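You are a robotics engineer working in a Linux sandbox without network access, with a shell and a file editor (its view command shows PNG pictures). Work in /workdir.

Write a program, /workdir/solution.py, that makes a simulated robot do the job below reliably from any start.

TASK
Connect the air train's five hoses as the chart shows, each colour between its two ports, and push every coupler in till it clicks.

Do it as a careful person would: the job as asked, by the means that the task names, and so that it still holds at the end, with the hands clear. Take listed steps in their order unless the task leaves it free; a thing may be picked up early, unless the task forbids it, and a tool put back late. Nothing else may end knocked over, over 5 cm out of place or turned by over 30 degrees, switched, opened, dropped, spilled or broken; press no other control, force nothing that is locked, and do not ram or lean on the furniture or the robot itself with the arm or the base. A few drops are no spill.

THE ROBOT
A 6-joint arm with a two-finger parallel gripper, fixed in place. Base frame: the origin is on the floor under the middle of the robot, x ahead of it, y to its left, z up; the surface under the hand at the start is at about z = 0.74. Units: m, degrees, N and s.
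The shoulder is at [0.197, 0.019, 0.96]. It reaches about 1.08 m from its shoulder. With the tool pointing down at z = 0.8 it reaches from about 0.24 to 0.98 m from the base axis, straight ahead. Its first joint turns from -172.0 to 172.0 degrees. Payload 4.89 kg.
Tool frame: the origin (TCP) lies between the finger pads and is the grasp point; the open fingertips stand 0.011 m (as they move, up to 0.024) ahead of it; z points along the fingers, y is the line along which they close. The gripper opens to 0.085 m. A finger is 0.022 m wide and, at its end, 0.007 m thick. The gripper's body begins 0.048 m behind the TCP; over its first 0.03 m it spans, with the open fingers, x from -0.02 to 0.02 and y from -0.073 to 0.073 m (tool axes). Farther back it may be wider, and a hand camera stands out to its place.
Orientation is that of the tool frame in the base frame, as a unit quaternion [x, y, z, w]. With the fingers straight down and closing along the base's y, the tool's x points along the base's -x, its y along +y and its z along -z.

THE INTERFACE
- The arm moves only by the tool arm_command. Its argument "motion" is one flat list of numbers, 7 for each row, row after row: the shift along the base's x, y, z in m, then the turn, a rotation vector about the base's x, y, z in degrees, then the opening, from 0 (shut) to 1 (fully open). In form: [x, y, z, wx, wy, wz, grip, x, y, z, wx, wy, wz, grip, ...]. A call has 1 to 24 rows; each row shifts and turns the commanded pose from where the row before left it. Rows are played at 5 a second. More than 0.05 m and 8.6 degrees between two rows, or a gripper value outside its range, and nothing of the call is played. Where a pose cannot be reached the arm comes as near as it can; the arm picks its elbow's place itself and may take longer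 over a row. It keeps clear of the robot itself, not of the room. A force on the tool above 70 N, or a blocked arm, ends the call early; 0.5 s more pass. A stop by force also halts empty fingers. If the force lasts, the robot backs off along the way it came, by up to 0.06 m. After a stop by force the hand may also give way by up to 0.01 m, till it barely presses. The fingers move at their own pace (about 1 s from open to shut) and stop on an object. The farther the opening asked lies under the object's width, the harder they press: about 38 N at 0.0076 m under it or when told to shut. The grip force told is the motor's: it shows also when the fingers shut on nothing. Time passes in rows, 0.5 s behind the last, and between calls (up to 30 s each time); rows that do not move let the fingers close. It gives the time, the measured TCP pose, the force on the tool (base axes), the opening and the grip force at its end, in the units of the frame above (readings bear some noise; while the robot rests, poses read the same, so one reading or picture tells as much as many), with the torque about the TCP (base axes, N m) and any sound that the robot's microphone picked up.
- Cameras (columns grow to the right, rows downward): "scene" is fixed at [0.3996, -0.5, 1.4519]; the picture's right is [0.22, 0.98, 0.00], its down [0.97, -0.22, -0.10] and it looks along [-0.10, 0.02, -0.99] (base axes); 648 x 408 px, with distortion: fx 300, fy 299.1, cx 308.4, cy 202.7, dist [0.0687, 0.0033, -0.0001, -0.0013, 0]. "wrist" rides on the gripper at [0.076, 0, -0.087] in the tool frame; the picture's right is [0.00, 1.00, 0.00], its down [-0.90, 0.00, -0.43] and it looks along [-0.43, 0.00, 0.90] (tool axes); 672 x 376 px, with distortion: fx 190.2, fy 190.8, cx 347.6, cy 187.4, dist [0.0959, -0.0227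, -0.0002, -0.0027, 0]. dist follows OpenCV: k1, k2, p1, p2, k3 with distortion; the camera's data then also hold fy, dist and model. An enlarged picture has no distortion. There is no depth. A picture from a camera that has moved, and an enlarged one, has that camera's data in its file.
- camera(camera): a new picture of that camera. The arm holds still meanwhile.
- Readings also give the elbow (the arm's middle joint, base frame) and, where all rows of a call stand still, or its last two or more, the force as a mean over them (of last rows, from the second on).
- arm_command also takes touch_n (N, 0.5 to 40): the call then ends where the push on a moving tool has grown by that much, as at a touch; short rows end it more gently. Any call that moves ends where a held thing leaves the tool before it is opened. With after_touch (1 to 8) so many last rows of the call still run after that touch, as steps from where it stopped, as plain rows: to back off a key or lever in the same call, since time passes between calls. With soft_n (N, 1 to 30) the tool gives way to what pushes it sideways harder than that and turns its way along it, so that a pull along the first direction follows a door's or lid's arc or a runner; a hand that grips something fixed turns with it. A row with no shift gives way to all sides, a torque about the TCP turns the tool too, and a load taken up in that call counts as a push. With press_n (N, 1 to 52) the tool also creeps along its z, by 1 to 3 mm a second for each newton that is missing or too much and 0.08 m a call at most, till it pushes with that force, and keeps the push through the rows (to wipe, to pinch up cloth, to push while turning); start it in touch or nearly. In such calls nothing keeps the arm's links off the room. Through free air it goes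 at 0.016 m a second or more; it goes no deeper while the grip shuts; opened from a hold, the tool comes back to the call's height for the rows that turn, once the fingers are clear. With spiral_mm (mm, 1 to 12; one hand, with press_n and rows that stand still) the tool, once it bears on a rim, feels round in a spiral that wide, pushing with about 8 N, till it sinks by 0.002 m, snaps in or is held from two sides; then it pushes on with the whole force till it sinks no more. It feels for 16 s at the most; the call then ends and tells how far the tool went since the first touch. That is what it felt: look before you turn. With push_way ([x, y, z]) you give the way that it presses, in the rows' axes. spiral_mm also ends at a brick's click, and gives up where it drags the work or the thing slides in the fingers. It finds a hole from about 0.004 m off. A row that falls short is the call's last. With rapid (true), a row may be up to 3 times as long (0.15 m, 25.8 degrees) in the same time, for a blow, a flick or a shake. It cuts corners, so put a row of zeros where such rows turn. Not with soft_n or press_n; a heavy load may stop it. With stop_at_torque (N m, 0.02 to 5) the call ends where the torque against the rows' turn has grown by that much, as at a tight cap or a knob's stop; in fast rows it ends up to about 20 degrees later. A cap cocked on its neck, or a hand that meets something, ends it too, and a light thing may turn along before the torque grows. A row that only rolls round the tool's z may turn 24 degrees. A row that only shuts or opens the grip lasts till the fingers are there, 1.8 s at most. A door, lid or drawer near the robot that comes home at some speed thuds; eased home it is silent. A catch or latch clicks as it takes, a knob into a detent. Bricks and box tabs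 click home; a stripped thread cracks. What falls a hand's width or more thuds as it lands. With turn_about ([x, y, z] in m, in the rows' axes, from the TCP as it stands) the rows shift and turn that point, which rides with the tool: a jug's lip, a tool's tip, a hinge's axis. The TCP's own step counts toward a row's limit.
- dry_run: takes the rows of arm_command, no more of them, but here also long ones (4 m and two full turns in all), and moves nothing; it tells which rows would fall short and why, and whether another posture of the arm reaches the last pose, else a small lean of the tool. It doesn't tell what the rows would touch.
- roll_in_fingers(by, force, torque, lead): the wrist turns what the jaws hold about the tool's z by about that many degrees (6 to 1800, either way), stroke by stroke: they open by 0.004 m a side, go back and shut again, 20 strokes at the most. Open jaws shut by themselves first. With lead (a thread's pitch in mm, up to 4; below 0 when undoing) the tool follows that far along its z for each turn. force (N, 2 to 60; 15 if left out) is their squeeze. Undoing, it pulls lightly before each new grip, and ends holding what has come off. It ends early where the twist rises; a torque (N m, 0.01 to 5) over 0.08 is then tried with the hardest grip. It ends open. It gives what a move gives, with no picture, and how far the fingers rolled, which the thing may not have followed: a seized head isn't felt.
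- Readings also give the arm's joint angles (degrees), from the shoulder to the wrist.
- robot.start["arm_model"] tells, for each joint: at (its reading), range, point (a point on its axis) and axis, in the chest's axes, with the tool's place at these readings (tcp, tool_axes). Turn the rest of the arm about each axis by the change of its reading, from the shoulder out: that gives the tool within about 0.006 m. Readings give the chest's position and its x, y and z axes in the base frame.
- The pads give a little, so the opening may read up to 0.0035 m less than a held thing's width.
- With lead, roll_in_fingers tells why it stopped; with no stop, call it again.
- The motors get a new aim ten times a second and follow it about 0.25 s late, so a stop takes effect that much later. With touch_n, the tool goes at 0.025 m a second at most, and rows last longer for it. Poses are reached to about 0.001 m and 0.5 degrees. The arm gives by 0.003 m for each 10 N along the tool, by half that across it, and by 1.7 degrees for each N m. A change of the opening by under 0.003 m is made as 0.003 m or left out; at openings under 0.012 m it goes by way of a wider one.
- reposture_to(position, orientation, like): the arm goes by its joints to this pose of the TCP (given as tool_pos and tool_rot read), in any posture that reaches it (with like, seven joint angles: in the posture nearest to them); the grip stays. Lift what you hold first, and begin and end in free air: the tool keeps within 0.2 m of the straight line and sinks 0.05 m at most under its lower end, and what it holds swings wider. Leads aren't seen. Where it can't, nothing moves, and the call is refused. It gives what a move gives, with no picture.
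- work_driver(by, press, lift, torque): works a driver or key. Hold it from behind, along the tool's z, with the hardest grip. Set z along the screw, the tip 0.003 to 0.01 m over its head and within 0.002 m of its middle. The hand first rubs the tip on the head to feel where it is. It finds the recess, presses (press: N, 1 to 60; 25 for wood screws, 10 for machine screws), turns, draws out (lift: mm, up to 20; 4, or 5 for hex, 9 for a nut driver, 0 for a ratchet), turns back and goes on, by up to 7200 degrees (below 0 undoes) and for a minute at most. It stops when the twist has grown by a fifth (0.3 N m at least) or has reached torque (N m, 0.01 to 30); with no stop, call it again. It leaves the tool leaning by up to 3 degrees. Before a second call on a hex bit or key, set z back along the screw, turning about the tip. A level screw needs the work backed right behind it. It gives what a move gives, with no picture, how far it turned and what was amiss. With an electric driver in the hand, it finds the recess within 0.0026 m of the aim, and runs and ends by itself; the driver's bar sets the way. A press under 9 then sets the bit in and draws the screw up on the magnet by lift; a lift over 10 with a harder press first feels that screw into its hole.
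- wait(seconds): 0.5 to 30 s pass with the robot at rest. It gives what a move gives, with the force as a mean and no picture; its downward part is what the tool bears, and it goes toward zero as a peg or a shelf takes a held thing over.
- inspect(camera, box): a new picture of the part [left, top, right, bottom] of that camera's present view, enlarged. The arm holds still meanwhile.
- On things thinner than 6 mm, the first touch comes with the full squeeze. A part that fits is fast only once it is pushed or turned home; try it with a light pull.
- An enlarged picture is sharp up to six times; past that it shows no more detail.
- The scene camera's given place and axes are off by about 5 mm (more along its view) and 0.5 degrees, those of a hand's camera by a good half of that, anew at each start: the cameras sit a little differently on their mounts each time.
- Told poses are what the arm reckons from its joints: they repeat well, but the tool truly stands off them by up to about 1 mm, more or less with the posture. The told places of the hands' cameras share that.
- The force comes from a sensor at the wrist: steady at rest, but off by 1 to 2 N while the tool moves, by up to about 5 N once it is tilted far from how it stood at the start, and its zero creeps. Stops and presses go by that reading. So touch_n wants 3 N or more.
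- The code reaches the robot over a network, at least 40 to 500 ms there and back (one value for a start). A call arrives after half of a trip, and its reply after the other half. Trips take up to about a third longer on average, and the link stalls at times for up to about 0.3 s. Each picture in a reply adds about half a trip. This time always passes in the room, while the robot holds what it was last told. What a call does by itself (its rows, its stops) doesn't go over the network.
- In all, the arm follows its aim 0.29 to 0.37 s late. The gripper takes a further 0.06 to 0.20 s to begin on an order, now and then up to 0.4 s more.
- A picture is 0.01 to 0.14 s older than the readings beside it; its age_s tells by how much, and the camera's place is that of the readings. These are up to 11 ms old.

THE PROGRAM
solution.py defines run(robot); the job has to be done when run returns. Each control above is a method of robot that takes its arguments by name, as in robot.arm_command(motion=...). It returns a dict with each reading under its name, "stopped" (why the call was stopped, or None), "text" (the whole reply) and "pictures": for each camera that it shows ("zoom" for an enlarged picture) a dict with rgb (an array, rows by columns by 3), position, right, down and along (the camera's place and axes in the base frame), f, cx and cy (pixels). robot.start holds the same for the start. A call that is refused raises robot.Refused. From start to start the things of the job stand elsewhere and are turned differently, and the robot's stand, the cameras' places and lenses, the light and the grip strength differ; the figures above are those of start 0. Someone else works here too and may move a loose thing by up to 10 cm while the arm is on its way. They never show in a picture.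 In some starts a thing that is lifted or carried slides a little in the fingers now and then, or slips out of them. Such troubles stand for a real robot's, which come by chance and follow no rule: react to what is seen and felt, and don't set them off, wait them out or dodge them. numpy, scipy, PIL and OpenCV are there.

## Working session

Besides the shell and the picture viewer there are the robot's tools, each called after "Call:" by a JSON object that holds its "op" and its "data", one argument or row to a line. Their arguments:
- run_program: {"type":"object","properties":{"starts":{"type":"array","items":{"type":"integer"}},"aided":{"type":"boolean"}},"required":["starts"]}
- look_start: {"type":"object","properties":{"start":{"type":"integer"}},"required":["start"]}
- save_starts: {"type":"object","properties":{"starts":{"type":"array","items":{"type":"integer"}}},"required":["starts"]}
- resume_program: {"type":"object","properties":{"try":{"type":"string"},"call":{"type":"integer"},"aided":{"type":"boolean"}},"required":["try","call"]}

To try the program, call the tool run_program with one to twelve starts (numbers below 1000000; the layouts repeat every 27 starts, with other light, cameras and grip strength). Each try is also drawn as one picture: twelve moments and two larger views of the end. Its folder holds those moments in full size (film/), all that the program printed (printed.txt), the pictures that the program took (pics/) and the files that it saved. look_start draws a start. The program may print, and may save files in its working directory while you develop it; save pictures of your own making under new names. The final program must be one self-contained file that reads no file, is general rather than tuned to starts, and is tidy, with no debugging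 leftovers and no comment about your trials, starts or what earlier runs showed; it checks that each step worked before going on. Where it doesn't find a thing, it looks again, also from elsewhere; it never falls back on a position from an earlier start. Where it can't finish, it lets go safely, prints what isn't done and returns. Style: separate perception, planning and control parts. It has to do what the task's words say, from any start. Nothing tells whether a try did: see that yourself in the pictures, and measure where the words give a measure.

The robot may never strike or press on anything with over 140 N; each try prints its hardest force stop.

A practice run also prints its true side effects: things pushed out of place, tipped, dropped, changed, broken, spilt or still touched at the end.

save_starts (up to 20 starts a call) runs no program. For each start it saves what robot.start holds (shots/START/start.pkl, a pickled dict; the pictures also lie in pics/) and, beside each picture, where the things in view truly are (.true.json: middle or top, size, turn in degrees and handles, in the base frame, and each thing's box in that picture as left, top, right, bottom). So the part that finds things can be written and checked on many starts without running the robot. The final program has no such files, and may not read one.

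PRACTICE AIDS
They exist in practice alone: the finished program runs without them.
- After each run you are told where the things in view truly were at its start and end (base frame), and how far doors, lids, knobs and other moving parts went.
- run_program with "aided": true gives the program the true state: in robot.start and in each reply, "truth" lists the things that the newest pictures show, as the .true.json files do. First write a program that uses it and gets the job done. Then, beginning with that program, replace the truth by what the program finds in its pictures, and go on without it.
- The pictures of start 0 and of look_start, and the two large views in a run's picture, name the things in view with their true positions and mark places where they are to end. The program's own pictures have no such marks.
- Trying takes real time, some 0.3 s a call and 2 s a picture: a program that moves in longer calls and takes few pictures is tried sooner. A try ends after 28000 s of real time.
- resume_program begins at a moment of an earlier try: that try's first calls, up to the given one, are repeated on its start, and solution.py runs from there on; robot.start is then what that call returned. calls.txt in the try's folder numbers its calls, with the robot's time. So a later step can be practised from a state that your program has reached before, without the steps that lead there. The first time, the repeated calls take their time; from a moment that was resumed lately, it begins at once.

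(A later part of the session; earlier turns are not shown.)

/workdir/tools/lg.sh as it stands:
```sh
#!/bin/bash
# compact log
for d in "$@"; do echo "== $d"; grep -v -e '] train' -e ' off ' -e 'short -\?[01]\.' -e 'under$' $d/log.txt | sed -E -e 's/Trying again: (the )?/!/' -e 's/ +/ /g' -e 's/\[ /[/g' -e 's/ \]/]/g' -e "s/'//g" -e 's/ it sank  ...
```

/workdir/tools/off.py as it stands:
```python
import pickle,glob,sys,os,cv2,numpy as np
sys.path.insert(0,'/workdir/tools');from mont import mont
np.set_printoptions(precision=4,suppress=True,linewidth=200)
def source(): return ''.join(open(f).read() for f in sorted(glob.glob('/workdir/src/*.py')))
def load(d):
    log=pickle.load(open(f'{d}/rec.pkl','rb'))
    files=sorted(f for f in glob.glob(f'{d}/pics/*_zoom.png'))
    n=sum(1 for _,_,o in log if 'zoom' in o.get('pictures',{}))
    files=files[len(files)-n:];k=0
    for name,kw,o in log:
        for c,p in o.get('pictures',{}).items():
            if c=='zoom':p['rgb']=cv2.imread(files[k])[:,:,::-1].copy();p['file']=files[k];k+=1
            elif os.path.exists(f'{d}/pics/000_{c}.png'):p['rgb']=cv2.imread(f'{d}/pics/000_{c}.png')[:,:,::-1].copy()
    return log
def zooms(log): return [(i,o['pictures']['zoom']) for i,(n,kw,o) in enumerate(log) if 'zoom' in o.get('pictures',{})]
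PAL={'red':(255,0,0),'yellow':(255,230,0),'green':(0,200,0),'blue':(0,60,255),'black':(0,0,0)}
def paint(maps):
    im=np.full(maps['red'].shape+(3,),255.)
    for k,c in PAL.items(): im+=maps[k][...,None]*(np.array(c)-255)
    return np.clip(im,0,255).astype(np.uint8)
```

```bash
cd /workdir && cat src/30_plan.py
```

```text
# ----------------------------------------------------------------------------
# 3. Planning
# ----------------------------------------------------------------------------

GRASP_TILT = 13.0
GRASP_SETBACK = 0.002
GRASP_GAP = 0.022
TIGHT_GAP = 0.018
HOSE_GAP = 0.015
TIP_CLEARANCE = 0.0006
LEASH = 0.41
# The hand's way down with a hose that hangs from it, as (share of the way, height, tilt): from over the place
# for the free end to over the place for the bend, which then lands without sliding back against other hoses.
LAYING = ((0.0, 0.62, 45.0), (0.0, 0.55, 45.0), (0.4, 0.48, 40.0), (0.67, 0.4, 30.0), (0.9, 0.3, 20.0))
# From there on to the port, as (distance behind the goal, height).
SETTLING = ((0.095, 0.19), (0.04, 0.12))

HAND_OUTLINE = np.array(
    [(x * side, y * flank, z) for side in (-1, 1) for flank in (-1, 1) for x, y, z in (
        (0.011, 0.019, 0.0235), (0.011, 0.025, 0.0), (0.014, 0.036, -0.022), (0.02, 0.052, -0.042),
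        (0.02, 0.066, -0.058), (0.02, 0.066, -0.078))]
    + [(*(radius * direction(turn)[:2]), z) for turn in range(0, 360, 30)
       for radius, z in ((0.04, -0.09), (0.045, -0.16), (0.06, -0.22), (0.06, -0.3))]
    + [CAMERA_IN_TOOL + 0.022 * np.array([x, y, z]) for x in (-1, 1) for y in (-1, 1) for z in (-1, 1)])


def room_to_train(pose, train, plugged=()):
    """How far the hand could go towards the train before it touches a unit or a plugged coupler."""
    ahead, left, z = train.local(pose.position + HAND_OUTLINE @ pose.axes.T).T
    front = np.where(np.abs(z - PORT_Z) < 0.016, 0.0, PORT_LENGTH)
    for name in plugged:
        front[(np.abs(z - PORT_Z) < 0.014) & (np.abs(left - PORTS[name]) < 0.025)] = TAIL[0] - SLEEVE[1]
    front[(np.abs(left) > TRAIN_HALF_LENGTH + 0.03) | (z > BENCH_Z + 0.34)] = 0.1
    return float(np.min(front - ahead))


def kept_off(pose, train, room, plugged=()):
    """The pose, drawn back as far as needed to leave this much room to the train."""
    return pose.shifted(-max(room - room_to_train(pose, train, plugged), 0.0) * train.axes[:, 0])


def route(start, goal, train, lowest=0.0):
    """Poses from start to goal that rise over `lowest` first and keep off the train."""
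    high_start = start.at_height(max(start.position[2], lowest))
    high_goal = goal.at_height(max(goal.position[2], lowest))
    way = [high_start] + high_start.way_to(high_goal, 0.035, 7.0)
    short = [max(0.02 - room_to_train(pose, train), 0.0) for pose in way]
    short = ndimage.maximum_filter1d(short, 3)
    return [pose.shifted(-by * train.axes[:, 0]) for pose, by in zip(way, short)] + [goal]


def on_leash(pose, anchor):
    """The pose, lowered as far as a hose from the anchor to the hand asks."""
    headroom = np.sqrt(max(LEASH ** 2 - np.sum((pose.position - anchor)[:2] ** 2), 0.08 ** 2))
    return pose.at_height(min(pose.position[2], anchor[2] + headroom))


def pinch_pose(point, heading, tilt):
    """The hand with its fingertips just over the bench and its pads on both sides of the point."""
    turn = wrapped(heading - arm_heading(point))
    pose = Pose(point, heading + np.clip(turn, -170.0, 170.0) - turn, tilt)
    lowest = FINGER_REACH * np.cos(np.radians(tilt)) + FINGER_HALF_WIDTH * abs(np.sin(np.radians(tilt)))
    rise = BENCH_Z + TIP_CLEARANCE + lowest - point[2]
    return pose.shifted(pose.axes[:, 2] * rise / pose.axes[2, 2])


def carried_along(pose, coupler, spot):
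    """Where a hand on the coupler's hose has to go to bring the coupler to the spot."""
    swing = spot.heading - coupler.heading
    offset = Rotation.from_euler("z", swing, degrees=True).apply(pose.position - coupler.centre)
    return pinch_pose(np.append((spot.centre + offset)[:2], BENCH_Z + HOSE_RADIUS), pose.heading + swing, 0.0)


def footprint(gap):
    """The place that the fingertips take and enclose."""
    half = gap / 2 + FINGER_THICKNESS + 0.001
    return patch((-0.013, 0.013), (-half, half), 0.001)


class Surroundings:
    """A loose end on a map, with its hose's trail and what else is there."""

    def __init__(self, bench, coupler, plugged, trail=None):
        self.bench, self.coupler, self.plugged = bench, coupler, plugged
        self.trail = trace_hose(bench, coupler, LEG - 0.03) if trail is None else trail
        self.obstacles = find_obstacles(bench, coupler, self.trail)

    def covered(self, points):
        """Which of these places have something on them, or may have a hose arching over them."""
        return np.max([self.bench.read(self.obstacles, self.bench.cast(points, BENCH_Z + height))
                       for height in (0.004, 0.016, 0.028, 0.04)], axis=0) > 0.5

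    def reachable(self, pose):
        train = self.bench.train
        return room_to_train(pose, train, self.plugged) > 0.004 and train.local(pose.position)[0] > -BENCH_DEPTH - 0.005

    def landing(self, point, heading, radius, gap, tilt):
        """The hand's pose astride a round thing, set off to the side where that keeps the fingers clear, or None."""
        play = gap / 2 - radius - 0.0015
        asides = np.array([0.0, -0.5, 0.5, -1.0, 1.0]) * play
        middles = point + asides[:, None] * direction(heading + 90.0)
        areas = self.covered(laid_out(footprint(gap), middles, np.array(heading))).sum(axis=-1)
        best = np.argmin(areas + 2000 * np.abs(asides))
        pose = pinch_pose(middles[best], heading, tilt)
        return pose if areas[best] < 14 and self.reachable(pose) else None

    def hose_point(self, index):
        """A point of the trail and its heading towards the coupler."""
        around = self.trail[max(index - 2, 0):index + 3]
        return np.append(self.trail[index][:2], BENCH_Z + HOSE_RADIUS), heading_of(around[0] - around[-1])

    def hose_landings(self, tilt, turns=(0.0,), step=1):
        """(index on the trail, pose) for each clear place astride the hose, from the coupler on or back to it."""
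        for index in range(3, len(self.trail) - 2)[::step]:
            point, heading = self.hose_point(index)
            own = self.bench.read(self.bench.paint[self.coupler.colour], self.trail[index - 2:index + 3])
            for turn in turns if own.min() > 0.5 else ():
                pose = self.landing(point, heading + turn, HOSE_RADIUS, HOSE_GAP, tilt)
                if pose is not None:
                    yield index, pose
                    break

    def direct_grasp(self):
        return self.landing(self.coupler.at(-GRASP_SETBACK), self.coupler.heading, SLEEVE[2], GRASP_GAP, GRASP_TILT)

    def tight_grasp(self):
        """The hand's pose close astride the sleeve, whatever lies beside it. None where the train is too near."""
        pose = pinch_pose(self.coupler.at(-GRASP_SETBACK), self.coupler.heading, GRASP_TILT)
        return pose if self.reachable(pose) else None

    def beside_connected(self):
        """Whether a hose that sits in a port runs where the fingers would take the coupler."""
        place = laid_out(footprint(GRASP_GAP + 0.01), self.coupler.centre, np.array(self.coupler.heading))
        layers = [self.bench.hoses[colour] * self.obstacles for colour, ports in CHART.items()
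                  if colour != self.coupler.colour and self.plugged & set(ports)]
        return any(np.sum(self.bench.read(layer, place) > 0.55) > 40 for layer in layers)

    def lies_along_train(self):
        """Whether the coupler and the hose next to it lie too near the train for the hand to stand astride."""
        return np.all(self.bench.train.local(self.trail[:14])[:, 0] > -0.075)

    def rake_landings(self):
        """Poses of the shut fingers just beyond the hose, on the train's side, the clearest first."""
        train, options = self.bench.train, []
        for index in range(3, len(self.trail) - 2, 2):
            point = self.hose_point(index)[0] + 0.018 * train.axes[:, 0]
            pose = kept_off(pinch_pose(point, train.heading, 20.0), train, 0.003, self.plugged)
            area = self.covered(laid_out(footprint(0.0), point, np.array(train.heading))).sum()
            short = train.local(point)[0] - train.local(pose.position + FINGER_REACH * pose.axes[:, 2])[0]
            options.append((area + 2 * index + 2e4 * max(short, 0.0), pose))
        return [pose for _, pose in sorted(options, key=lambda option: option[0])]

    def sliding_grasps(self):
        """Ways that come down astride the hose and run along it to the sleeve."""
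        grasp = pinch_pose(self.coupler.at(-GRASP_SETBACK), self.coupler.heading, GRASP_TILT)
        behind = grasp.shifted(-0.032 * self.coupler.axis)
        for index, pose in self.hose_landings(GRASP_TILT):
            way = [pose] + [pinch_pose(*self.hose_point(i), GRASP_TILT) for i in range(index - 4, 5, -4)] + [behind, grasp]
            if index > 18:
                return
            if all(self.reachable(step) and abs(step.wrist_turn - grasp.wrist_turn) < 50.0 for step in way):
                yield way

    def clear_spot(self, anchored, away=0.0):
        """Where the coupler would lie clear and stay: its leg swung about the hose's bend, by `away` or more."""
        bench, coupler = self.bench, self.coupler
        free = ndimage.distance_transform_edt(1 - self.obstacles) * bench.cell
        other_leg = self.obstacles * (bench.paint[coupler.colour] > 0.5)
        bend = self.trail[-1] if np.linalg.norm(self.trail[-1] - coupler.centre) > 0.15 else coupler.at(-LEG)
        leg = (coupler.centre - bend) * [1, 1, 0]
        options = []
        for swing in np.arange(-60.0, 61.0, 3.0):
            for stretch in np.arange(-0.03, 0.031, 0.015) * (1 if anchored else 2):
                swung = (np.linalg.norm(leg) + stretch) * direction(heading_of(leg) + swing)
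                spot = replace(coupler, heading=coupler.heading + swing, centre=coupler.centre - leg + swung)
                if np.linalg.norm(spot.centre - coupler.centre) < away:
                    continue
                body = np.linspace(spot.at(-0.02), spot.at(0.02), 5)
                clearance = min(bench.read(free, bench.cast(body, BENCH_Z + height)).min() for height in (0.004, 0.03))
                room = room_to_train(pinch_pose(spot.centre, spot.heading, GRASP_TILT), bench.train, PORTS)
                inside = bench.train.local(spot.centre)[0] + BENCH_DEPTH
                crossing = bench.read(other_leg, np.linspace(coupler.at(-0.05), spot.at(-0.05), 80)).max()
                options.append((min(clearance, 0.036) + min(room, 0.035) + 2 * min(inside, 0.05) - 0.02 * crossing
                                - 0.0003 * abs(swing) - (0.3 if anchored else 0.1) * abs(stretch), spot))
        return max(options, key=lambda option: option[0])[1]


def tow_shift(point, coupler, train):
    """How far a hose that is held at this point has to go to come out lengthwise from among the others."""
    ahead, left, z = train.local(point)
    side = -np.sign(coupler.axis @ train.axes[:, 1])
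    left = np.clip(left + side * 0.18, -BENCH_HALF_WIDTH + 0.08, BENCH_HALF_WIDTH - 0.08)
    return train.place(np.clip(ahead, -0.22, -0.15), left, z) - point


def room_for(train, coupler, plugged):
    """The room that the hand would have to the train while it grips this coupler."""
    return room_to_train(pinch_pose(coupler.at(-GRASP_SETBACK), coupler.heading, GRASP_TILT), train, plugged)


def clearances(bench, colours):
    """For each cell of the map, how far it is to the nearest hose of these colours."""
    things = ndimage.binary_opening(sum(bench.paint[colour] for colour in colours) > 0.55, np.ones((4, 4)))
    return ndimage.distance_transform_edt(~things) * bench.cell


def landing_aim(bench, colour, port, tried=()):
    """Where to set the free end of a hanging hose down while its other end goes to this port,
    so that it comes to lie in the open. Gives (the risk that it doesn't, that place)."""
    train = bench.train
    side = np.sign(sum(PORTS[name] for name in CHART[colour]) - 2 * PORTS[port])
    bend = train.place(-0.335, PORTS[port] - 0.025 * side, BENCH_Z)
    free = clearances(bench, set(CHART) - {colour})
    scatter = patch((-0.02, 0.02), (-0.02, 0.02), 0.01)
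    options = []
    for opening in np.arange(40.0, 77.0, 3.0):
        heading = train.heading + side * opening
        places = laid_out(scatter, bend + 0.28 * direction(heading), np.array(heading))
        room = np.min([bench.read(free, bench.cast(places, BENCH_Z + height)) for height in (0.004, 0.03)], axis=0)
        aim = bend + 0.29 * direction(heading + side * 0.2 * (opening - 58.0))
        risk = (1.0 - np.mean(np.clip((room - 0.005) / 0.025, 0.0, 1.0)) + 0.004 * abs(opening - 58.0)
                + 0.03 * max(opening - 70.0, 0.0) + 0.5 * sum(np.linalg.norm(aim - other) < 0.03 for other in tried))
        options.append((risk, aim))
    return min(options, key=lambda option: option[0])


def setting_spot(bench, colour, port):
    """A clear place before this port to lay down a coupler that won't go in."""
    train = bench.train
    free = clearances(bench, set(CHART) - {colour})
    spots = [Coupler(colour, train.place(ahead, PORTS[port] + aside, BENCH_Z + SLEEVE[2]), train.heading)
             for ahead in (-0.075, -0.09) for aside in np.arange(-0.1, 0.101, 0.01)]
    middle = train.place(-0.075, sum(PORTS[name] for name in CHART[colour]) / 4 + PORTS[port] / 2, BENCH_Z)
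    return max(spots, key=lambda spot: min(bench.read(free, bench.cast(spot.centre, BENCH_Z + 0.02)[None])[0], 0.035)
               - 0.1 * np.linalg.norm(spot.centre - middle))


def laying_way(aim, goal, train):
    """Poses that lower a hose hanging from the hand: its free end on to the aim, then the held end to the goal."""
    ahead = train.axes[:, 0]
    start, end = aim + 0.05 * ahead, goal.position - 0.135 * ahead
    return [Pose(start + share * (end - start), train.heading, tilt).at_height(BENCH_Z + height)
            for share, height, tilt in LAYING] + settling_way(goal)


def settling_way(goal):
    return [goal.shifted(-back * direction(goal.heading)).at_height(BENCH_Z + height)
            for back, height in SETTLING] + [goal]


def is_right_end(bench, coupler, couplers):
    """Whether this coupler's leg is the right one of its hose's two, seen from the bend."""
    legs = [trace_hose(bench, end, LEG - 0.05) for end in [coupler] + [end for end in couplers if end is not coupler]]
    forward = unit(coupler.centre - legs[0][-1])
    if len(legs) > 1:
        index = min(map(len, legs)) - 1
        return np.cross(forward, legs[1][index] - legs[0][index])[2] > 0
    beside = np.arange(0.01, 0.1, 0.002)[:, None, None] * np.cross(UP, forward)
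    left, right = (bench.read(bench.paint[coupler.colour], legs[0] + side * beside).sum() for side in (1, -1))
    return left > right


def first_ends(bench, couplers, plugged):
    """The (coupler, port) that a hose can be begun with, the better first. Each coupler belongs to the port
    that leaves the U untwisted. It should be easy to take and lift, and the other end should land in the open."""
    def effort(choice):
        coupler, port = choice
        room = room_for(bench.train, coupler, plugged)
        loose_over = [colour for colour in lying_over(bench, coupler, LEG - 0.03) if not plugged & set(CHART[colour])]
        return (landing_aim(bench, coupler.colour, port)[0] + 0.8 * len(loose_over)
                + 0.6 * (Surroundings(bench, coupler, plugged).direct_grasp() is None)
                + 10.0 * np.clip(0.006 - room, 0.0, 0.1) + 1.5 * (room < 0.006))

    right_port, left_port = sorted(CHART[couplers[0].colour], key=PORTS.get)
    return sorted(((coupler, right_port if is_right_end(bench, coupler, couplers) else left_port)
                   for coupler in couplers), key=effort)


def depth_inside(train, colour, point):
    """How far a point lies inside the V that the connected hose of this colour makes with the train."""
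    right, left = sorted(PORTS[port] for port in CHART[colour])
    half = (left - right) / 2
    ahead, across, _ = train.local(point) - [TAIL[0] - SLEEVE[1], right + half, 0.0]
    return (half * ahead + np.sqrt(LEG ** 2 - half ** 2) * (half - abs(across))) / LEG


def span(colour):
    return np.ptp([PORTS[port] for port in CHART[colour]])


def best_order(bench, loose):
    """The order of hoses that takes the upper before the lower, those at the bench's edge early, the wide
    before the narrow, and lays the fewest over couplers that are still to be taken."""
    def harm(colour, later):
        return (1.5 * over[colour].count(later) + at_edge[later] + 1.5 * max(span(later) - span(colour), 0.0)
                + sum(0.4 * (abs(depth_inside(train, colour, coupler.at(-0.01))) < 0.035)
                      + 0.15 * (depth_inside(train, colour, coupler.centre) > 0.0) for coupler in loose[later]))

    def margin(couplers):
        """How far inside the bench's edge a hose's weight lies; an end that isn't seen may hang over it."""
        return (np.mean([train.local(coupler.at(-0.1))[0] for coupler in couplers]) + BENCH_DEPTH
                - 0.03 * (len(couplers) < 2))

    train = bench.train
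    over = {colour: [upper for coupler in couplers for upper in lying_over(bench, coupler, LEG)]
            for colour, couplers in loose.items()}
    at_edge = {colour: np.interp(margin(couplers), (0.02, 0.09), (2.0, 0.0)) for colour, couplers in loose.items()}
    harms = {pair: harm(*pair) for pair in permutations(loose, 2)}
    return min(permutations(loose), key=lambda order: sum(harms[pair] for pair in combinations(order, 2)))


def choose_end(bench, loose, plugged, attempts):
    """The next (coupler, port). A begun hose comes first; one that resists has to wait."""
    free = {colour: [port for port in CHART[colour] if port not in plugged] for colour in loose}
    colour = min(best_order(bench, loose), key=lambda colour: attempts[colour] // 4 - 1.5 * (len(free[colour]) == 1))
    if len(free[colour]) == 1:
        return loose[colour][0], free[colour][0]
    return first_ends(bench, loose[colour], plugged)[-(attempts[colour] % 4 == 2)]


@dataclass
class Hold:
    """How a coupler sits in the hand: its sleeve's middle and its axis in the tool frame."""
    colour: str
    centre: np.ndarray
    axis: np.ndarray

    @staticmethod
    def of(coupler, pose):
        return Hold(coupler.colour, (coupler.centre - pose.position) @ pose.axes, coupler.axis @ pose.axes)

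    def coupler(self, pose):
        axis = pose.axes @ self.axis
        return Coupler(self.colour, pose.position + pose.axes @ self.centre,
                       heading_of(axis), float(np.degrees(np.arcsin(axis[2]))))

    @property
    def level_tilt(self):
        """The hand's tilt at which the coupler lies level."""
        return float(np.degrees(np.arctan2(self.axis[2], -self.axis[0])))

    def pose_for(self, point, along, heading, pitch=0.0):
        """The pose that brings the coupler's point `along` its axis to `point`, at this heading and pitch."""
        pose = Pose(point, heading, float(np.clip(self.level_tilt + pitch, 9.0, 33.0)))
        return pose.shifted(-pose.axes @ (self.centre + along * self.axis))

    @property
    def fit_to_push(self):
        """Deep enough between the pads, with the sleeve's front free and not too far from level."""
        front = self.centre + SLEEVE[1] * self.axis
        return (0.0 < self.level_tilt < 31.0 and -0.025 < front[0] < -0.0095
                and self.centre[2] < FINGER_REACH - 0.0005)
```

```bash
cd /workdir && cat src/40_arm.py; sed -n 1,330p src/50_job.py
```

```text
# ----------------------------------------------------------------------------
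# 4. Control
# ----------------------------------------------------------------------------

class Trouble(Exception):
    """A step didn't work; the job looks again and goes on from what it sees."""


class Arm:
    """Moves the hand between poses, takes its pictures and keeps what was heard."""

    def __init__(self, robot):
        self.robot = robot
        self.reading = robot.start
        self.sounds = []
        self.mount = np.zeros(6)
        self.grip = min(robot.start["finger_gap"] / FULL_OPENING, 1.0)
        self.pose = self.measured()

    def measured(self):
        axes = Rotation.from_quat(self.reading["tool_rot"]).as_matrix()
        return Pose.of(np.array(self.reading["tool_pos"]), axes)

    @property
    def gap(self):
        return self.reading["finger_gap"]

    @property
    def holding(self):
        return self.grip == 0.0 and self.gap > 0.003

    @property
    def stopped(self):
        return bool(self.reading["stopped"])

    @property
    def force(self):
        return np.array(self.reading.get("mean force", self.reading["contact_force"]))

    def _listen(self, reply):
        if reply.get("heard"):
            self.sounds.append(str(reply["heard"]))
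        return reply

    def heard(self, sound, since=0):
        return any(sound in noise for noise in self.sounds[since:])

    def _play(self, rows, **options):
        motion = [float(value) for row in rows for value in row]
        self.reading = self._listen(self.robot.arm_command(motion=motion, **options))
        if self.stopped:
            self.pose = self.measured()
        return not self.stopped

    def move(self, *goals, step=0.04, turn=8.0, settle=0, **options):
        """Go through the poses. False where the arm was stopped or ends off the last one."""
        for attempt in range(2):
            path = [self.pose]
            for goal in goals[-1:] if attempt else goals:
                path += path[-1].way_to(goal, step, turn)
            path += [path[-1]] * settle
            while len(path) > 1:
                part, path = path[:25], path[24:]
                rows = [[*(b.position - a.position),
                         *Rotation.from_matrix(b.axes @ a.axes.T).as_rotvec(degrees=True), self.grip]
                        for a, b in zip(part, part[1:])]
                self.pose = part[-1]
                if not self._play(rows, **options):
                    return False
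            there = self.measured()
            off = np.linalg.norm(there.position - self.pose.position)
            askew = np.degrees(Rotation.from_matrix(there.axes @ self.pose.axes.T).magnitude())
            if off < 0.0028 + 0.0004 * np.linalg.norm(self.force) and askew < 1.5:
                return True
            print("   off", round(off * 1e3, 1), round(askew, 1), self.force, self.reading["joint angles"])  # DEV
            self.pose = there
            if np.linalg.norm(self.force) > 8.0:
                break
        return False

    def set_gap(self, gap):
        self.grip = gap / FULL_OPENING
        self._play([[0.0] * 6 + [self.grip]])

    def spread(self, gap, force):
        """Open the fingers while their tips bear on what is under them."""
        grips = [self.grip] * 2 + [*np.linspace(self.grip, gap / FULL_OPENING, 7)]
        self._play([[0.0] * 6 + [grip] for grip in grips], press_n=force)
        self.grip, self.pose = grips[-1], self.measured()

    def press_in(self, way, force, search):
        """Feel for a bore within `search` and push into it."""
        self._play([[0.0] * 6 + [self.grip]], press_n=force, spiral_mm=search * 1000,
                   push_way=[float(value) for value in way])
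        self.pose = self.measured()

    def look(self, zoom, u=0.517, v=0.5):
        """An enlarged view round the point (u, v), given as shares of the hand camera's picture."""
        height, width = self.robot.start["pictures"]["wrist"]["rgb"].shape[:2]
        half = 0.5 / zoom
        u, v = np.clip([u, v], half, 1 - half)
        box = [round(value) for value in
               (width * (u - half), height * (v - half), width * (u + half), height * (v + half))]
        reply = self._listen(self.robot.inspect(camera="wrist", box=box))
        return View(reply["pictures"]["zoom"], self.mount)

    def look_at(self, point, zoom):
        """An enlarged view round a point in the room."""
        lens = self.robot.start["pictures"]["wrist"]
        start_axes = Rotation.from_quat(self.robot.start["tool_rot"]).as_matrix()
        in_tool = (point - self.pose.position) @ self.pose.axes - CAMERA_IN_TOOL
        right, down, depth = (start_axes @ in_tool) @ np.column_stack([lens["right"], lens["down"], lens["along"]])
        height, width = lens["rgb"].shape[:2]
        return self.look(zoom, (lens["cx"] + lens["f"] * right / depth) / width,
                         (lens["cy"] + lens["f"] * down / depth) / height)


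# ----------------------------------------------------------------------------
# 5. The job's steps
# ----------------------------------------------------------------------------

TRAVEL_Z = BENCH_Z + 0.11
# Heights to carry an end at: low where its hose runs under another, else so that its bend clears the others.
LOW_CARRY_Z = BENCH_Z + 0.13
HIGH_CARRY_Z = BENCH_Z + 0.32
# A lift stops short of the pull that would draw a coupler out of its port.
GUARDED_LIFT = {"step": 0.01, "touch_n": 6.0}
# The hand tips forward as it presses, so each push (force, pitch) begins with the coupler's nose up.
PUSHES = ((26.0, 4.5), (28.0, 8.0), (30.0, 3.0))
SURVEY_PLACES = ((0.0, -0.09), (0.16, -0.12), (-0.16, -0.12))
MOST_ROUNDS = 45
COLOUR_OF = {port: colour for colour, ports in CHART.items() for port in ports}


class Job:
    def __init__(self, robot):
        self.arm = Arm(robot)
        self.train = None
        self.bench = None
        self.plugged = set()
        self.attempts = dict.fromkeys(CHART, 0)
        self.failed_pinches = []
        self.false_sightings = []
        self.remedies_tried = dict.fromkeys(CHART, 0)
        self.aims = {colour: [] for colour in CHART}
        self.caught = None
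        self.sounds_checked = 0

    # Getting about and looking

    def go(self, goal, lowest=TRAVEL_Z, **options):
        if not self.arm.move(*route(self.arm.pose, goal, self.train, lowest), **options):
            raise Trouble("the arm didn't get where it should")

    def view_ports(self, left, turn=0.0, distance=0.09, height=0.175, tilt=30.0):
        """A view of the ports round `left`, from `turn` degrees off their axis."""
        middle = self.train.place(0.0, left, PORT_Z)
        heading = self.train.heading + turn
        pose = Pose(middle - distance * direction(heading), heading, tilt).at_height(BENCH_Z + height)
        self.arm.move(*route(self.arm.pose, pose, self.train, TRAVEL_Z), settle=2)
        return self.arm.look_at(middle, 2.0)

    def locate_train(self):
        """Look round for the row of ports, then measure it and the camera from near by."""
        facing = np.clip(heading_of(self.arm.pose.position), -55.0, 55.0)
        for azimuth in sorted(facing + np.arange(-90.0, 91.0, 30.0), key=lambda a: abs(a - facing) + 0.2 * abs(a)):
            if abs(azimuth) > 100.0:
                continue
            self.arm.move(Pose(0.47 * direction(azimuth) + 1.09 * UP, azimuth, 20.0), settle=1)
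            self.train = find_train(self.arm.look(1.0))
            if self.train is None:
                continue
            pictures = [self.view_ports(*place).picture for place in (
                (0.19, 0.0), (0.11, -42.0, 0.13), (-0.03, 0.0, 0.06, 0.12, 28.0), (-0.13, 42.0, 0.13), (-0.22, 0.0))]
            fitted = calibrate(pictures, self.train)
            if fitted:
                self.train, self.arm.mount = fitted
                print("train", self.train, self.arm.mount)  # DEV
                return
            self.arm.move(self.arm.pose.shifted(-0.1 * self.train.axes[:, 0]).at_height(1.09))
        raise Trouble("the air train wasn't found")

    def survey(self, left=0.0, ahead=-0.09):
        """Map the bench from above. Gives the loose couplers of each unfinished hose."""
        self.arm.move(*route(self.arm.pose, Pose(self.train.place(ahead, left, BENCH_Z + 0.36),
                                                 self.train.heading, -13.0), self.train, TRAVEL_Z), settle=1)
        views = [self.arm.look(1.8, u, 0.285) for u in (0.317, 0.717)]
        self.bench = BenchMap(views, self.train, (-0.38, 0.01), (-0.58, 0.58))
        loose = {}
        for colour, ports in CHART.items():
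            missing = len(set(ports) - self.plugged)
            found = [coupler for coupler in (self.lying_couplers(self.bench, colour) if missing else ())
                     if len(trace_hose(self.bench, coupler, 0.08)) > 10
                     and not any(coupler.is_near(other, 0.015) for other in self.false_sightings)]
            if found and missing == 1:
                end, _ = follow_from_port(self.bench, colour, self.anchor(colour))
                found.sort(key=lambda coupler: -coupler.score - 0.3 * (end is not None and coupler.is_near(end, 0.05)))
            if found:
                loose[colour] = found[:missing]
        return loose

    def lying_couplers(self, bench, colour):
        """The couplers on the map, without the plugged ones that are cast on it."""
        sleeves = [self.train.port(name) - SLEEVE[1] * self.train.axes[:, 0]
                   for name in CHART[colour] if name in self.plugged]
        casts = [Coupler(colour, bench.cast(sleeve, PORT_Z), self.train.heading) for sleeve in sleeves]
        return [coupler for coupler in find_couplers(bench, colour, 0.55)
                if not any(coupler.is_near(cast, 0.05) for cast in casts)]

    def look_down(self, point, heading):
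        """A close view and map of a point's surroundings, from as straight above it as the train allows."""
        self.arm.grip = GRASP_GAP / FULL_OPENING
        over = pinch_pose(point, heading, 0.0).at_height(BENCH_Z + 0.165)
        over = over.shifted(CAMERA_IN_TOOL[0] * direction(over.heading))
        self.go(kept_off(over, self.train, 0.015), settle=2)
        view = self.arm.look_at(point - 0.012 * direction(over.heading), 2.4)
        ahead, left, _ = self.train.local(point)
        return view, BenchMap([view], self.train, (ahead - 0.12, ahead + 0.12), (left - 0.12, left + 0.12))

    def examine(self, coupler):
        """The surroundings of a coupler as a close view shows them."""
        view, bench = self.look_down(coupler.at(-0.03), coupler.heading)
        near = [other for other in self.lying_couplers(bench, coupler.colour) if other.is_near(coupler, 0.025)]
        if not near:
            self.false_sightings.append(coupler)
            raise Trouble(f"no {coupler.colour} coupler lies where one seemed to")
        nearest = min(near, key=lambda other: np.linalg.norm(other.centre - coupler.centre))
        return Surroundings(bench, fit_lying(view, nearest), self.plugged)

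    # Taking hold and letting go

    def untried(self, pose):
        return all(np.linalg.norm(place[:2] - pose.position[:2]) > 0.012 for place in self.failed_pinches)

    def feel_down(self, pose, gap):
        """Lower the fingers, this far open, till they touch. Gives how far above the pose they stopped."""
        arm = self.arm
        arm.grip = gap / FULL_OPENING
        over = pose.shifted(0.016 * UP)
        above = np.linalg.norm(arm.pose.position[:2] - pose.position[:2]) < 0.005
        if not arm.move(*([] if above else route(arm.pose, pose.shifted(0.05 * UP), self.train, TRAVEL_Z)), over, settle=1):
            raise Trouble("the hand didn't get over its place")
        arm.move(pose, step=0.003, touch_n=5.0)
        print("   short", round((arm.measured().position[2] - pose.position[2]) * 1e3, 1))  # DEV
        return arm.measured().position[2] - pose.position[2]

    def come_down(self, pose, gap):
        """Set the fingers down on the bench. What they land on, they roll aside by spreading."""
        self.failed_pinches.append(pose.position)
        for _ in range(5):
            if self.feel_down(pose, gap) < 0.003:
                return
            self.arm.spread(gap + 0.03, 5.0)
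            print("   spread", round((self.arm.pose.position[2] - pose.position[2]) * 1e3, 1))  # DEV
            self.arm.move(pose.at_height(self.arm.pose.position[2] + 0.012))
            self.arm.set_gap(gap)
        raise Trouble("the fingers came down on something")

    def close_on(self, width):
        self.arm.set_gap(0.0)
        if not -0.003 < self.arm.gap - width < 0.0015:
            print("   gap", self.arm.gap)  # DEV
            self.arm.set_gap(GRASP_GAP + 0.004)
            raise Trouble("the fingers closed on the wrong thing")
        self.failed_pinches.pop()

    def back_out(self, coupler, distance=0.0):
        """Draw the held end back along the bench by `distance`, and on till it is out from under the ports."""
        shift = -distance * coupler.axis
        foremost = max(self.train.local(coupler.at(along) + shift)[0] for along in (TAIL[0], NOSE[1]))
        shift = shift - max(foremost + 0.045, 0.0) * self.train.axes[:, 0]
        if shift.any():
            goal = kept_off(self.arm.pose.shifted(shift + 0.003 * UP), self.train, 0.005)
            if not self.arm.move(goal, step=0.005, touch_n=8.0):
                raise Trouble(f"the {coupler.colour} hose is caught")

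    def take(self, near, insist):
        """Grip a coupler's sleeve, from above or by running along its hose. None where that can't be done.
        Only on insisting do the fingers press in beside a connected hose."""
        arm, coupler = self.arm, near.coupler
        clear, tight, way = near.direct_grasp(), None, None
        if insist or not near.beside_connected():
            tight = near.tight_grasp()
            way = next((way for way in near.sliding_grasps() if self.untried(way[0])), None)
        run_up = 0.0
        if coupler.score > 0.5 and clear is not None and self.untried(clear):
            print("   direct", round(coupler.score, 2))  # DEV
            self.come_down(clear, GRASP_GAP)
        elif coupler.score > 0.65 and tight is not None and self.untried(tight):
            print("   tight", round(coupler.score, 2))  # DEV
            self.come_down(tight, TIGHT_GAP)
        elif coupler.score > 0.45 and way is not None:
            print("   sliding", round(coupler.score, 2), round(np.linalg.norm(way[0].position - way[-1].position), 3))  # DEV
            self.come_down(way[0], HOSE_GAP)
            for gap in (0.036, 0.025):
                arm.set_gap(gap)
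            if not arm.move(*[pose.shifted(0.001 * UP) for pose in way[1:]], way[-1], step=0.005, touch_n=8.0):
                raise Trouble("the fingers met something on their way to the sleeve")
            run_up = 0.04
        else:
            return None
        self.close_on(2 * SLEEVE[2])
        pose = arm.measured()
        hold = Hold.of(replace(coupler, heading=pose.heading), pose)
        hold.centre[1] = 0.0
        self.back_out(coupler, run_up)
        return hold

    def take_hose(self, far, near=None, step=1):
        """Pinch a hose at the first clear place on its trail, or the last. Gives that place's index, or None."""
        def first_landing(surroundings):
            return next((landing for landing in surroundings.hose_landings(0.0, (0.0, 180.0), step)
                         if self.untried(landing[1])), None)

        landing = near and first_landing(near)
        if not landing:
            index, _ = first_landing(far) or (len(far.trail) * (2 - step) // 4, None)
            _, bench = self.look_down(*far.hose_point(index))
            trail = snapped(bench, far.coupler.colour, far.trail)
            landing = first_landing(Surroundings(bench, far.coupler, self.plugged, trail))
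        if not landing:
            print("   no room")  # DEV
            return None
        print("   hose", landing[0], self.train.local(landing[1].position))  # DEV
        self.come_down(landing[1], HOSE_GAP)
        self.close_on(2 * HOSE_RADIUS)
        return landing[0]

    def anchor(self, colour):
        """The port in which one end of this hose sits, if there is one."""
        return next((name for name in CHART[colour] if name in self.plugged), None)

    # Remedies for an end that can't be taken where it lies. Each tells whether it could be tried.

    def draw_clear(self, far, near):
        """Swing a hemmed-in coupler by its hose to a free place."""
        coupler = near.coupler
        spot = far.clear_spot(self.anchor(coupler.colour) is not None, away=0.045)
        print("   draw to", self.train.local(spot.centre)[:2], round(wrapped(spot.heading - self.train.heading)))  # DEV
        index = self.take_hose(far, near)
        if index is None:
            return False
        down = kept_off(carried_along(self.arm.pose, coupler, spot), self.train, 0.015)
        self.back_out(coupler)
        overhang = max(-self.train.local(coupler.at(NOSE[1]))[0] - BENCH_DEPTH, 0.0)
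        self.arm.move(*route(self.arm.pose, down.shifted(0.02 * UP), self.train,
                             down.position[2] + 0.04 + 0.8 * TRAIL_STEP * index + overhang), step=0.02, touch_n=5.0)
        self.let_go()
        return True

    def tow_out(self, far, near):
        """Draw a loose hose by its bend out from under the others."""
        trail = trace_hose(self.bench, far.coupler, LEG + 0.05)
        if (np.linalg.norm(tow_shift(trail[-1], near.coupler, self.train)) < 0.06
                or self.take_hose(Surroundings(self.bench, far.coupler, self.plugged, trail), step=-1) is None):
            return False
        shift = tow_shift(self.arm.pose.position, near.coupler, self.train)
        goal = kept_off(self.arm.pose.shifted(shift + 0.01 * UP), self.train, 0.02)
        print("   tow", self.train.local(goal.position))  # DEV
        self.arm.move(self.arm.pose.shifted(0.01 * UP), goal, step=0.02, touch_n=5.0)
        self.let_go()
        return True

    def rake_out(self, far, near):
        """Pull a hose that lies along the train away from it with the shut fingertips."""
        pose = next((pose for pose in near.rake_landings() if self.untried(pose)), None)
        if pose is None:
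            return False
        print("   rake", self.train.local(pose.position))  # DEV
        self.failed_pinches.append(pose.position)
        self.feel_down(pose, 0.002)
        pull = 0.05 - min(room_for(self.train, far.coupler, self.plugged), 0.0)
        self.arm.move(self.arm.pose.shifted(-pull * self.train.axes[:, 0]), step=0.005, touch_n=10.0)
        self.arm.move(self.arm.pose.at_height(TRAVEL_Z))
        return True

    def begin_again(self, far, near):
        self.lay_anew(self.anchor(far.coupler.colour))
        return True

    def remedies(self, near, covered):
        """The remedies for this end, the most promising first; every third time the other way round."""
        colour = near.coupler.colour
        if self.anchor(colour) is not None:
            remedies = [self.begin_again] if near.lies_along_train() else [self.draw_clear, self.begin_again]
        elif near.tight_grasp() is None and near.lies_along_train():
            return [self.rake_out, self.tow_out]
        elif any(set(CHART[upper]) <= self.plugged for upper in covered):
            remedies = [self.tow_out, self.draw_clear]
        else:
            remedies = [self.draw_clear, self.tow_out]
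        self.remedies_tried[colour] += 1
        return remedies if self.remedies_tried[colour] % 3 else remedies[::-1]

    def let_go(self):
        """Open the fingers and rise. What they still hold in the air is set down first."""
        arm = self.arm
        if arm.holding:
            upright = replace(arm.pose, tilt=min(arm.pose.tilt, 20.0))
            over = kept_off(upright.at_height(BENCH_Z + 0.05), self.train, 0.02, self.plugged)
            arm.move(over.at_height(arm.pose.position[2]),
                     over.at_height(min(BENCH_Z + 0.045, arm.pose.position[2])), step=0.02)
            arm.move(over.at_height(BENCH_Z + 0.028), step=0.004, touch_n=5.0)
        self.open_and_rise()

    def open_and_rise(self):
        self.arm.set_gap(0.026)
        self.arm.move(self.arm.pose.at_height(max(TRAVEL_Z, self.arm.pose.position[2])))

    # Plugging in

    def check_hold(self, gripped, port):
        """Measure how the coupler sits in the hand, which stands before this port."""
        if self.arm.gap < 2 * SLEEVE[2] - 0.003:
            raise Trouble(f"the {gripped.colour} coupler slipped out")
        view = self.arm.look(3.6, v=0.63)
        pose = self.arm.measured()
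        fitted = fit_held(view, gripped.coupler(pose), (self.train.port(port), self.train.heading))
        seen = Hold.of(fitted, pose)
        print("   held", (seen.centre * 1e3).round(1), round(seen.level_tilt, 1), "was", (gripped.centre * 1e3).round(1), round(gripped.level_tilt, 1), round(fitted.score, 2))  # DEV
        return seen if fitted.score > 0.33 else None

    def push_home(self, force):
        """Push the held coupler into the port before it. True where it snapped in."""
        mark = len(self.arm.sounds)
        self.arm.press_in(self.train.axes[:, 0], force, 0.005)
        print("   push", self.arm.sounds[mark:], (self.arm.reading.get("the tool went since the first touch", np.zeros(3)) @ self.train.axes * 1e3).round(1), self.arm.reading["stopped"][18:30] if self.arm.reading["stopped"] else None)  # DEV
        return self.arm.heard("snap", mark) and not self.arm.heard("pop", mark)

    def carry(self, hold, goal, height):
        """Lift the held end, take it to the goal and lower it there, without straining its hose."""
        arm, port = self.arm, self.anchor(hold.colour)

        def slack(pose):
            return pose if port is None else on_leash(pose, self.train.port(port))

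        if not arm.move(slack(arm.pose.at_height(max(height, arm.pose.position[2]))), **GUARDED_LIFT):
            print("   rise stopped", round(arm.pose.position[2] - BENCH_Z, 3), arm.reading["stopped"])  # DEV
            if not arm.holding:
                raise Trouble(f"the {hold.colour} coupler slipped out")
            height = max(arm.pose.position[2] - 0.05, LOW_CARRY_Z)
        descent = settling_way(goal) if height > LOW_CARRY_Z + 0.06 else [goal]
        way = route(arm.pose.at_height(height), descent[0], self.train, height)
        if not arm.move(*map(slack, way), *descent[1:], step=0.025, settle=1):
            raise Trouble(f"the {hold.colour} coupler didn't get where it should")
```

```bash
cd /workdir && sed -n '331,$p' src/50_job.py; ls src tools; cat tools/build.sh
```

```text
    def hoist_and_lay(self, hold, goal, port):
        """Lift a hose by the held end till it hangs free, and lay it out with that end at the goal."""
        arm = self.arm
        risk, aim = landing_aim(self.bench, hold.colour, port, self.aims[hold.colour])
        print("   aim", self.train.local(aim)[:2], round(risk, 2))  # DEV
        top, *way = laying_way(aim, goal, self.train)
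        half_way = kept_off(arm.pose.at_height(HIGH_CARRY_Z), self.train, 0.03)
        for poses, options in (([half_way], GUARDED_LIFT),
                               (route(half_way, replace(top, position=half_way.position), self.train), {}),
                               ([top], GUARDED_LIFT | {"settle": 5})):
            arm.move(*poses, **options)
            if arm.stopped:
                print("   hoist stopped", self.train.local(arm.pose.position), arm.force, arm.reading["stopped"][:50])  # DEV
                self.caught = hold.colour if arm.holding else None
                raise Trouble(f"the {hold.colour} hose " + ("is caught" if arm.holding else "slipped out"))
        self.aims[hold.colour].append(aim)
        if not arm.move(*way, step=0.02, settle=1):
            raise Trouble(f"the {hold.colour} coupler didn't get where it should")

    def plug(self, gripped, port, covered=False):
        """Carry the held coupler to its port and push it in, or else lay it down again."""
        arm, ahead = self.arm, self.train.axes[:, 0]

        def before(hold, distance, pitch=0.0):
            return hold.pose_for(self.train.port(port) - distance * ahead, NOSE[1], self.train.heading, pitch)

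        if self.anchor(gripped.colour) is None:
            self.hoist_and_lay(gripped, before(gripped, 0.032), port)
        else:
            self.carry(gripped, before(gripped, 0.032), LOW_CARRY_Z if covered else HIGH_CARRY_Z)
        for force, pitch in PUSHES:
            hold = self.check_hold(gripped, port)
            if hold is None or not hold.fit_to_push:
                break
            if arm.move(before(hold, 0.012, pitch), before(hold, 0.003, pitch), step=0.008) and self.push_home(force):
                self.plugged.add(port)
                self.open_and_rise()
                return
            arm.move(arm.pose.shifted(-0.02 * ahead), step=0.005)
            arm.move(before(gripped, 0.032), settle=1)
        spot = setting_spot(self.bench, gripped.colour, port)
        down = gripped.pose_for(spot.centre, 0.0, spot.heading)
        self.carry(gripped, kept_off(down.shifted(0.02 * UP), self.train, 0.02), LOW_CARRY_Z)
        raise Trouble(f"the {gripped.colour} coupler didn't go into {port}")

    def grip_in_port(self, port):
        """Grip the sleeve of the coupler in this port. Gives the hold, or None."""
        arm, ahead = self.arm, self.train.axes[:, 0]
        level = Coupler(COLOUR_OF[port], np.append(self.train.middle, BENCH_Z + SLEEVE[2]), self.train.heading)
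        hold = Hold.of(level, pinch_pose(level.at(-0.004), self.train.heading, GRASP_TILT))
        pose = hold.pose_for(self.train.port(port), SLEEVE[1], self.train.heading)
        arm.grip = 0.028 / FULL_OPENING
        self.go(pose.shifted(0.03 * UP - 0.008 * ahead))
        if not arm.move(pose, step=0.004, touch_n=5.0):
            return None
        arm.set_gap(0.0)
        return hold if arm.holding else None

    def reseat(self, port):
        """Push home a coupler that sits loosely in its port."""
        if self.grip_in_port(port):
            self.push_home(PUSHES[0][0])
        self.open_and_rise()

    def lay_anew(self, port):
        """Draw the coupler out of this port by its sleeve and lay its hose out afresh."""
        print("anew", COLOUR_OF[port], port)  # DEV
        hold = self.grip_in_port(port)
        if hold is None or not self.arm.move(self.arm.pose.shifted(-0.04 * self.train.axes[:, 0]),
                                             step=0.004, touch_n=20.0):
            self.open_and_rise()
            self.check_ports([port])
            raise Trouble(f"the coupler in {port} couldn't be taken out")
        self.plugged.discard(port)
        self.sounds_checked = len(self.arm.sounds)
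        self.plug(hold, port)

    def check_ports(self, ports):
        """Look at these ports, and keep as plugged only those whose couplers are home."""
        self.sounds_checked = len(self.arm.sounds)
        for port in sorted(ports, key=PORTS.get):
            for attempt in range(4):
                state = port_state(self.view_port(port, (0.0, 0.0, -25.0, 25.0)[attempt]),
                                   self.train, port, COLOUR_OF[port])
                if state == "partly in":
                    self.reseat(port)
                elif state != "unclear":
                    break
            if state in ("home", "partly in"):
                self.plugged.add(port)
            elif state == "empty":
                self.plugged.discard(port)

    def view_port(self, port, turn):
        mouth = self.train.port(port)
        heading = self.train.heading + turn
        self.go(Pose(mouth - 0.022 * direction(heading), heading, GRASP_TILT).at_height(TRAVEL_Z + 0.01), settle=1)
        return self.arm.look_at(mouth - 0.015 * self.train.axes[:, 0], 4.0)

    # The whole job

    def connect(self, coupler, port):
        """Bring one end into its port, or else to a place where it can be taken."""
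        far = Surroundings(self.bench, coupler, self.plugged)
        covered = lying_over(self.bench, coupler, HOSE_LENGTH - 0.15)
        near = self.examine(coupler)
        caught, self.caught = self.caught == coupler.colour, None
        hold = None if caught else self.take(near, insist=self.attempts[coupler.colour] % 4 == 0)
        if hold is None:
            if any(remedy(far, near) for remedy in self.remedies(near, covered)):
                return
            hold = self.take(near, insist=True)
        if hold is None:
            raise Trouble(f"there is no room to take the {coupler.colour} hose")
        print("   under", *covered)  # DEV
        self.plug(hold, port, bool(covered))
        self.attempts[coupler.colour] = self.remedies_tried[coupler.colour] = 0

    def next_step(self):
        """Survey the bench and work on one end. False where no end is to be seen."""
        begun = [port for port in self.plugged if not set(CHART[COLOUR_OF[port]]) <= self.plugged]
        wanted = {COLOUR_OF[port] for port in begun if self.attempts[COLOUR_OF[port]] < 6}
        for left, ahead in SURVEY_PLACES:
            loose = self.survey(left, ahead)
            if loose and wanted <= set(loose):
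                break
        hidden = [port for port in begun if COLOUR_OF[port] not in loose and (COLOUR_OF[port] in wanted or not loose)]
        if not loose and not hidden:
            return False
        coupler, port = (None, hidden[0]) if hidden else choose_end(self.bench, loose, self.plugged, self.attempts)
        self.attempts[COLOUR_OF[port]] += 1
        if self.attempts[COLOUR_OF[port]] % 4 == 1:
            self.failed_pinches.clear()
        if hidden:
            self.lay_anew(port)
        else:
            print("end", coupler.colour, port, self.train.local(coupler.centre)[:2].round(3), round(wrapped(coupler.heading - self.train.heading)), round(coupler.score, 2), "".join(c[0] * len(v) if c != "black" else "k" * len(v) for c, v in loose.items()))  # DEV
            self.connect(coupler, port)
        return True

    def work(self):
        """Go on till a look at all the ports shows every coupler home, or no end is left to be seen."""
        self.locate_train()
        idle_rounds = 0
        for _ in range(MOST_ROUNDS):
            try:
                if len(self.plugged) == len(PORTS) or idle_rounds:
                    self.false_sightings.clear()
                    self.check_ports(PORTS)
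                elif self.arm.heard("pop", self.sounds_checked):
                    self.check_ports(self.plugged)
                if len(self.plugged) == len(PORTS) or idle_rounds == 2:
                    return
                idle_rounds = 0 if self.next_step() else idle_rounds + 1
            except Trouble as trouble:
                print(f"Trying again: {trouble}.")
                idle_rounds = 0
                self.let_go()

    def withdraw(self):
        self.let_go()
        if self.train is not None:
            rest = Pose(self.train.place(-0.2, 0.0, BENCH_Z + 0.28), self.train.heading)
            self.arm.move(*route(self.arm.pose, rest, self.train, TRAVEL_Z))


def run(robot):
    job = Job(robot)
    try:
        job.work()
    except (Trouble, robot.Refused) as trouble:
        print(f"Stopped: {trouble}.")
    job.withdraw()
    undone = [f"{COLOUR_OF[port]} to {port}" for port in PORTS if port not in job.plugged]
    print("Not done: " + ", ".join(undone) + "." if undone else "All five hoses are connected and clicked home.")
src:
00_head.py
10_view.py
20_map.py
25_fit.py
30_plan.py
40_arm.py
50_job.py

tools:
base.py
build.sh
calls.py
devwrap.py
ed.py
held.py
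lg.sh
lg2.sh
mont.py
off.py
ortho.py
res.py
seq.py
show.py
tri.py
tri2.py
#!/bin/bash
cd /workdir
if [ "$1" = final ]; then cat src/*.py | grep -v '# DEV$' > solution.py; else cat src/*.py $1 tools/devwrap.py > solution.py; fi
python3 -m py_compile solution.py
```

```bash
cd /workdir && cat tools/devwrap.py tools/res.py tools/ortho.py tools/lg2.sh; ls runs | tail -30; head -80 runs/026_start27/printed.txt
```

```text
# ---- development wrapper (not part of the final program)
import pickle as _pk, sys as _sys, traceback as _tb, time as _time
class _Rec:
    def __init__(s,r):
        if 'wrist' not in (r.start.get('pictures') or {}): r.start['pictures']=r.camera(camera='wrist')['pictures']
        s.r=r;s.start=r.start;s.Refused=r.Refused;s.log=[('start',{},s.strip(r.start))]
    @staticmethod
    def strip(o):
        o=dict(o)
        if o.get('pictures'):o['pictures']={c:{k:v for k,v in p.items() if k!='rgb'} for c,p in o['pictures'].items()}
        return o
    def __getattr__(s,n):
        def f(**kw):
            o=getattr(s.r,n)(**kw);s.log.append((n,kw,s.strip(o)));return o
        return f
_run=run
def run(robot):
    global print
    r=_Rec(robot);out=open('log.txt','w');_p=__builtins__['print'] if isinstance(__builtins__,dict) else __builtins__.print
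    def print(*a):_p(f'[{len(r.log)-1}]',*a,file=out,flush=True)
    np.set_printoptions(precision=4,suppress=True,linewidth=200)
    t=_time.process_time()
    try:_run(r)
    except Exception:
        _tb.print_exc(file=out);_p(_tb.format_exc()[-400:])
    finally:
        print('cpu',round(_time.process_time()-t,1));out.close();_pk.dump(r.log,open('rec.pkl','wb'));_p(''.join(open('log.txt').readlines()[-2:])[-200:].strip())
# usage: res.py run call [rounds] [extra.py] : dev build that resumes with that run's train and the ports truly plugged at that call
import sys,re,pickle,subprocess,os;sys.path.insert(0,'/workdir/tools')
from off import *
exec(source())
d='runs/'+sys.argv[1];call=int(sys.argv[2])
t=open(f'{d}/log.txt').read()
m=re.search(r'middle=array\(\[(.*?)\]\), heading=np.float64\((.*?)\)\) \[(.*?)\]',t)
pl=set();cur=None
for line in t.splitlines():
    mm=re.match(r'\[(\d+)\] (.*)',line)
    if not mm or int(mm[1])>call: continue
    e=re.match(r'end \w+ ([a-z ]+?) \[',mm[2])
    if e: cur=e[1]
    if mm[2].startswith('resumed'): pl=set(eval(mm[2][8:]))
    if "push ['snap']" in mm[2]: pl.add(cur)
x=f'''
def _locate(self):
    self.train=Train(np.array([{m[1]}]),np.float64({m[2]}));self.arm.mount=np.array({[float(v) for v in m[3].split()]});self.plugged=set({sorted(pl)})
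    print("train", self.train, self.arm.mount);print("resumed",sorted(self.plugged))
Job.locate_train=_locate
MOST_ROUNDS={sys.argv[3] if len(sys.argv)>3 else 24}
'''
if len(sys.argv)>4: x+=open(sys.argv[4]).read()
open('/tmp/res_extra.py','w').write(x);subprocess.run(['tools/build.sh','/tmp/res_extra.py']);print(sorted(pl))
# usage: ortho.py run call out.png a0 a1 l0 l1 [cell] : ortho picture of the survey that ends at this call
import sys,re;sys.path.insert(0,'/workdir/tools')
from off import *
exec(source())
def setup(d):
    log=load(d);t=open(f'{d}/log.txt').read()
    m=re.search(r'middle=array\(\[(.*?)\]\), heading=np.float64\((.*?)\)\) \[(.*?)\]',t)
    return log,Train(np.array(eval(m[1])),float(m[2])),np.array(m[3].split(),float),t
def ortho(vs,train,a0,a1,l0,l1,cell):
    a,l=np.meshgrid(np.arange(a1,a0,-cell),np.arange(l1,l0,-cell),indexing='ij')
    P=train.place(0,0,0)+np.stack([a,l,a*0+0.746],-1)@train.axes.T
    im=np.zeros(a.shape+(3,),np.uint8)
    for v in vs[::-1]:
        s=v.shows(P);im[s]=v.sample(v.picture['rgb'],P)[s]
    return np.ascontiguousarray(im[:,:,::-1])
if __name__=='__main__':
    log,train,mount,t=setup(sys.argv[1]);i=int(sys.argv[2])
    vs=[View(log[k][2]['pictures']['zoom'],mount) for k in (i-1,i) if 'zoom' in log[k][2].get('pictures',{})]
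    cv2.imwrite(sys.argv[3],ortho(vs,train,*map(float,sys.argv[4:8]),float(sys.argv[8]) if len(sys.argv)>8 else 0.0005))
#!/bin/bash
# only the rounds that weren't plain
/workdir/tools/lg.sh "$@" | grep -v -E '^\[[0-9]+\] [a-z ]+ \[[^]]*\] -?[0-9]+ [0-9.]+ [a-z]+ \| direct [0-9.]+( \| under [a-z ]+)?( \| aim \[[^]]*\] [0-9.]+)? \| h [-0-9. ]+ \| OK( \| All five.*)?$' | grep -v '^$' | sed -E 's/ \| short [-0-9.]+ \| spread [-0-9.]+/+/g; s/ \| All five.*//; s/; the commanded pose is now the measured one//' | cut -c1-260
019_start14
019_start20
019_start3
019_start8
020_start0
021_start8
022_start2
023_start12
023_start20
023_start3
023_start8
024_start2
025_start28
025_start30
025_start34
025_start37
025_start41
025_start47
025_start50
025_start51
026_start27
026_start29
026_start31
026_start32
026_start33
026_start36
026_start38
026_start40
026_start42
026_start43
[582] Not done: red to pump out, red to drier in.
[582] cpu 78.5
```

```bash
cd /workdir && cat runs/026_start29/printed.txt | cut -c1-200
```

```text
[248] All five hoses are connected and clicked home.
[248] cpu 32.7
```

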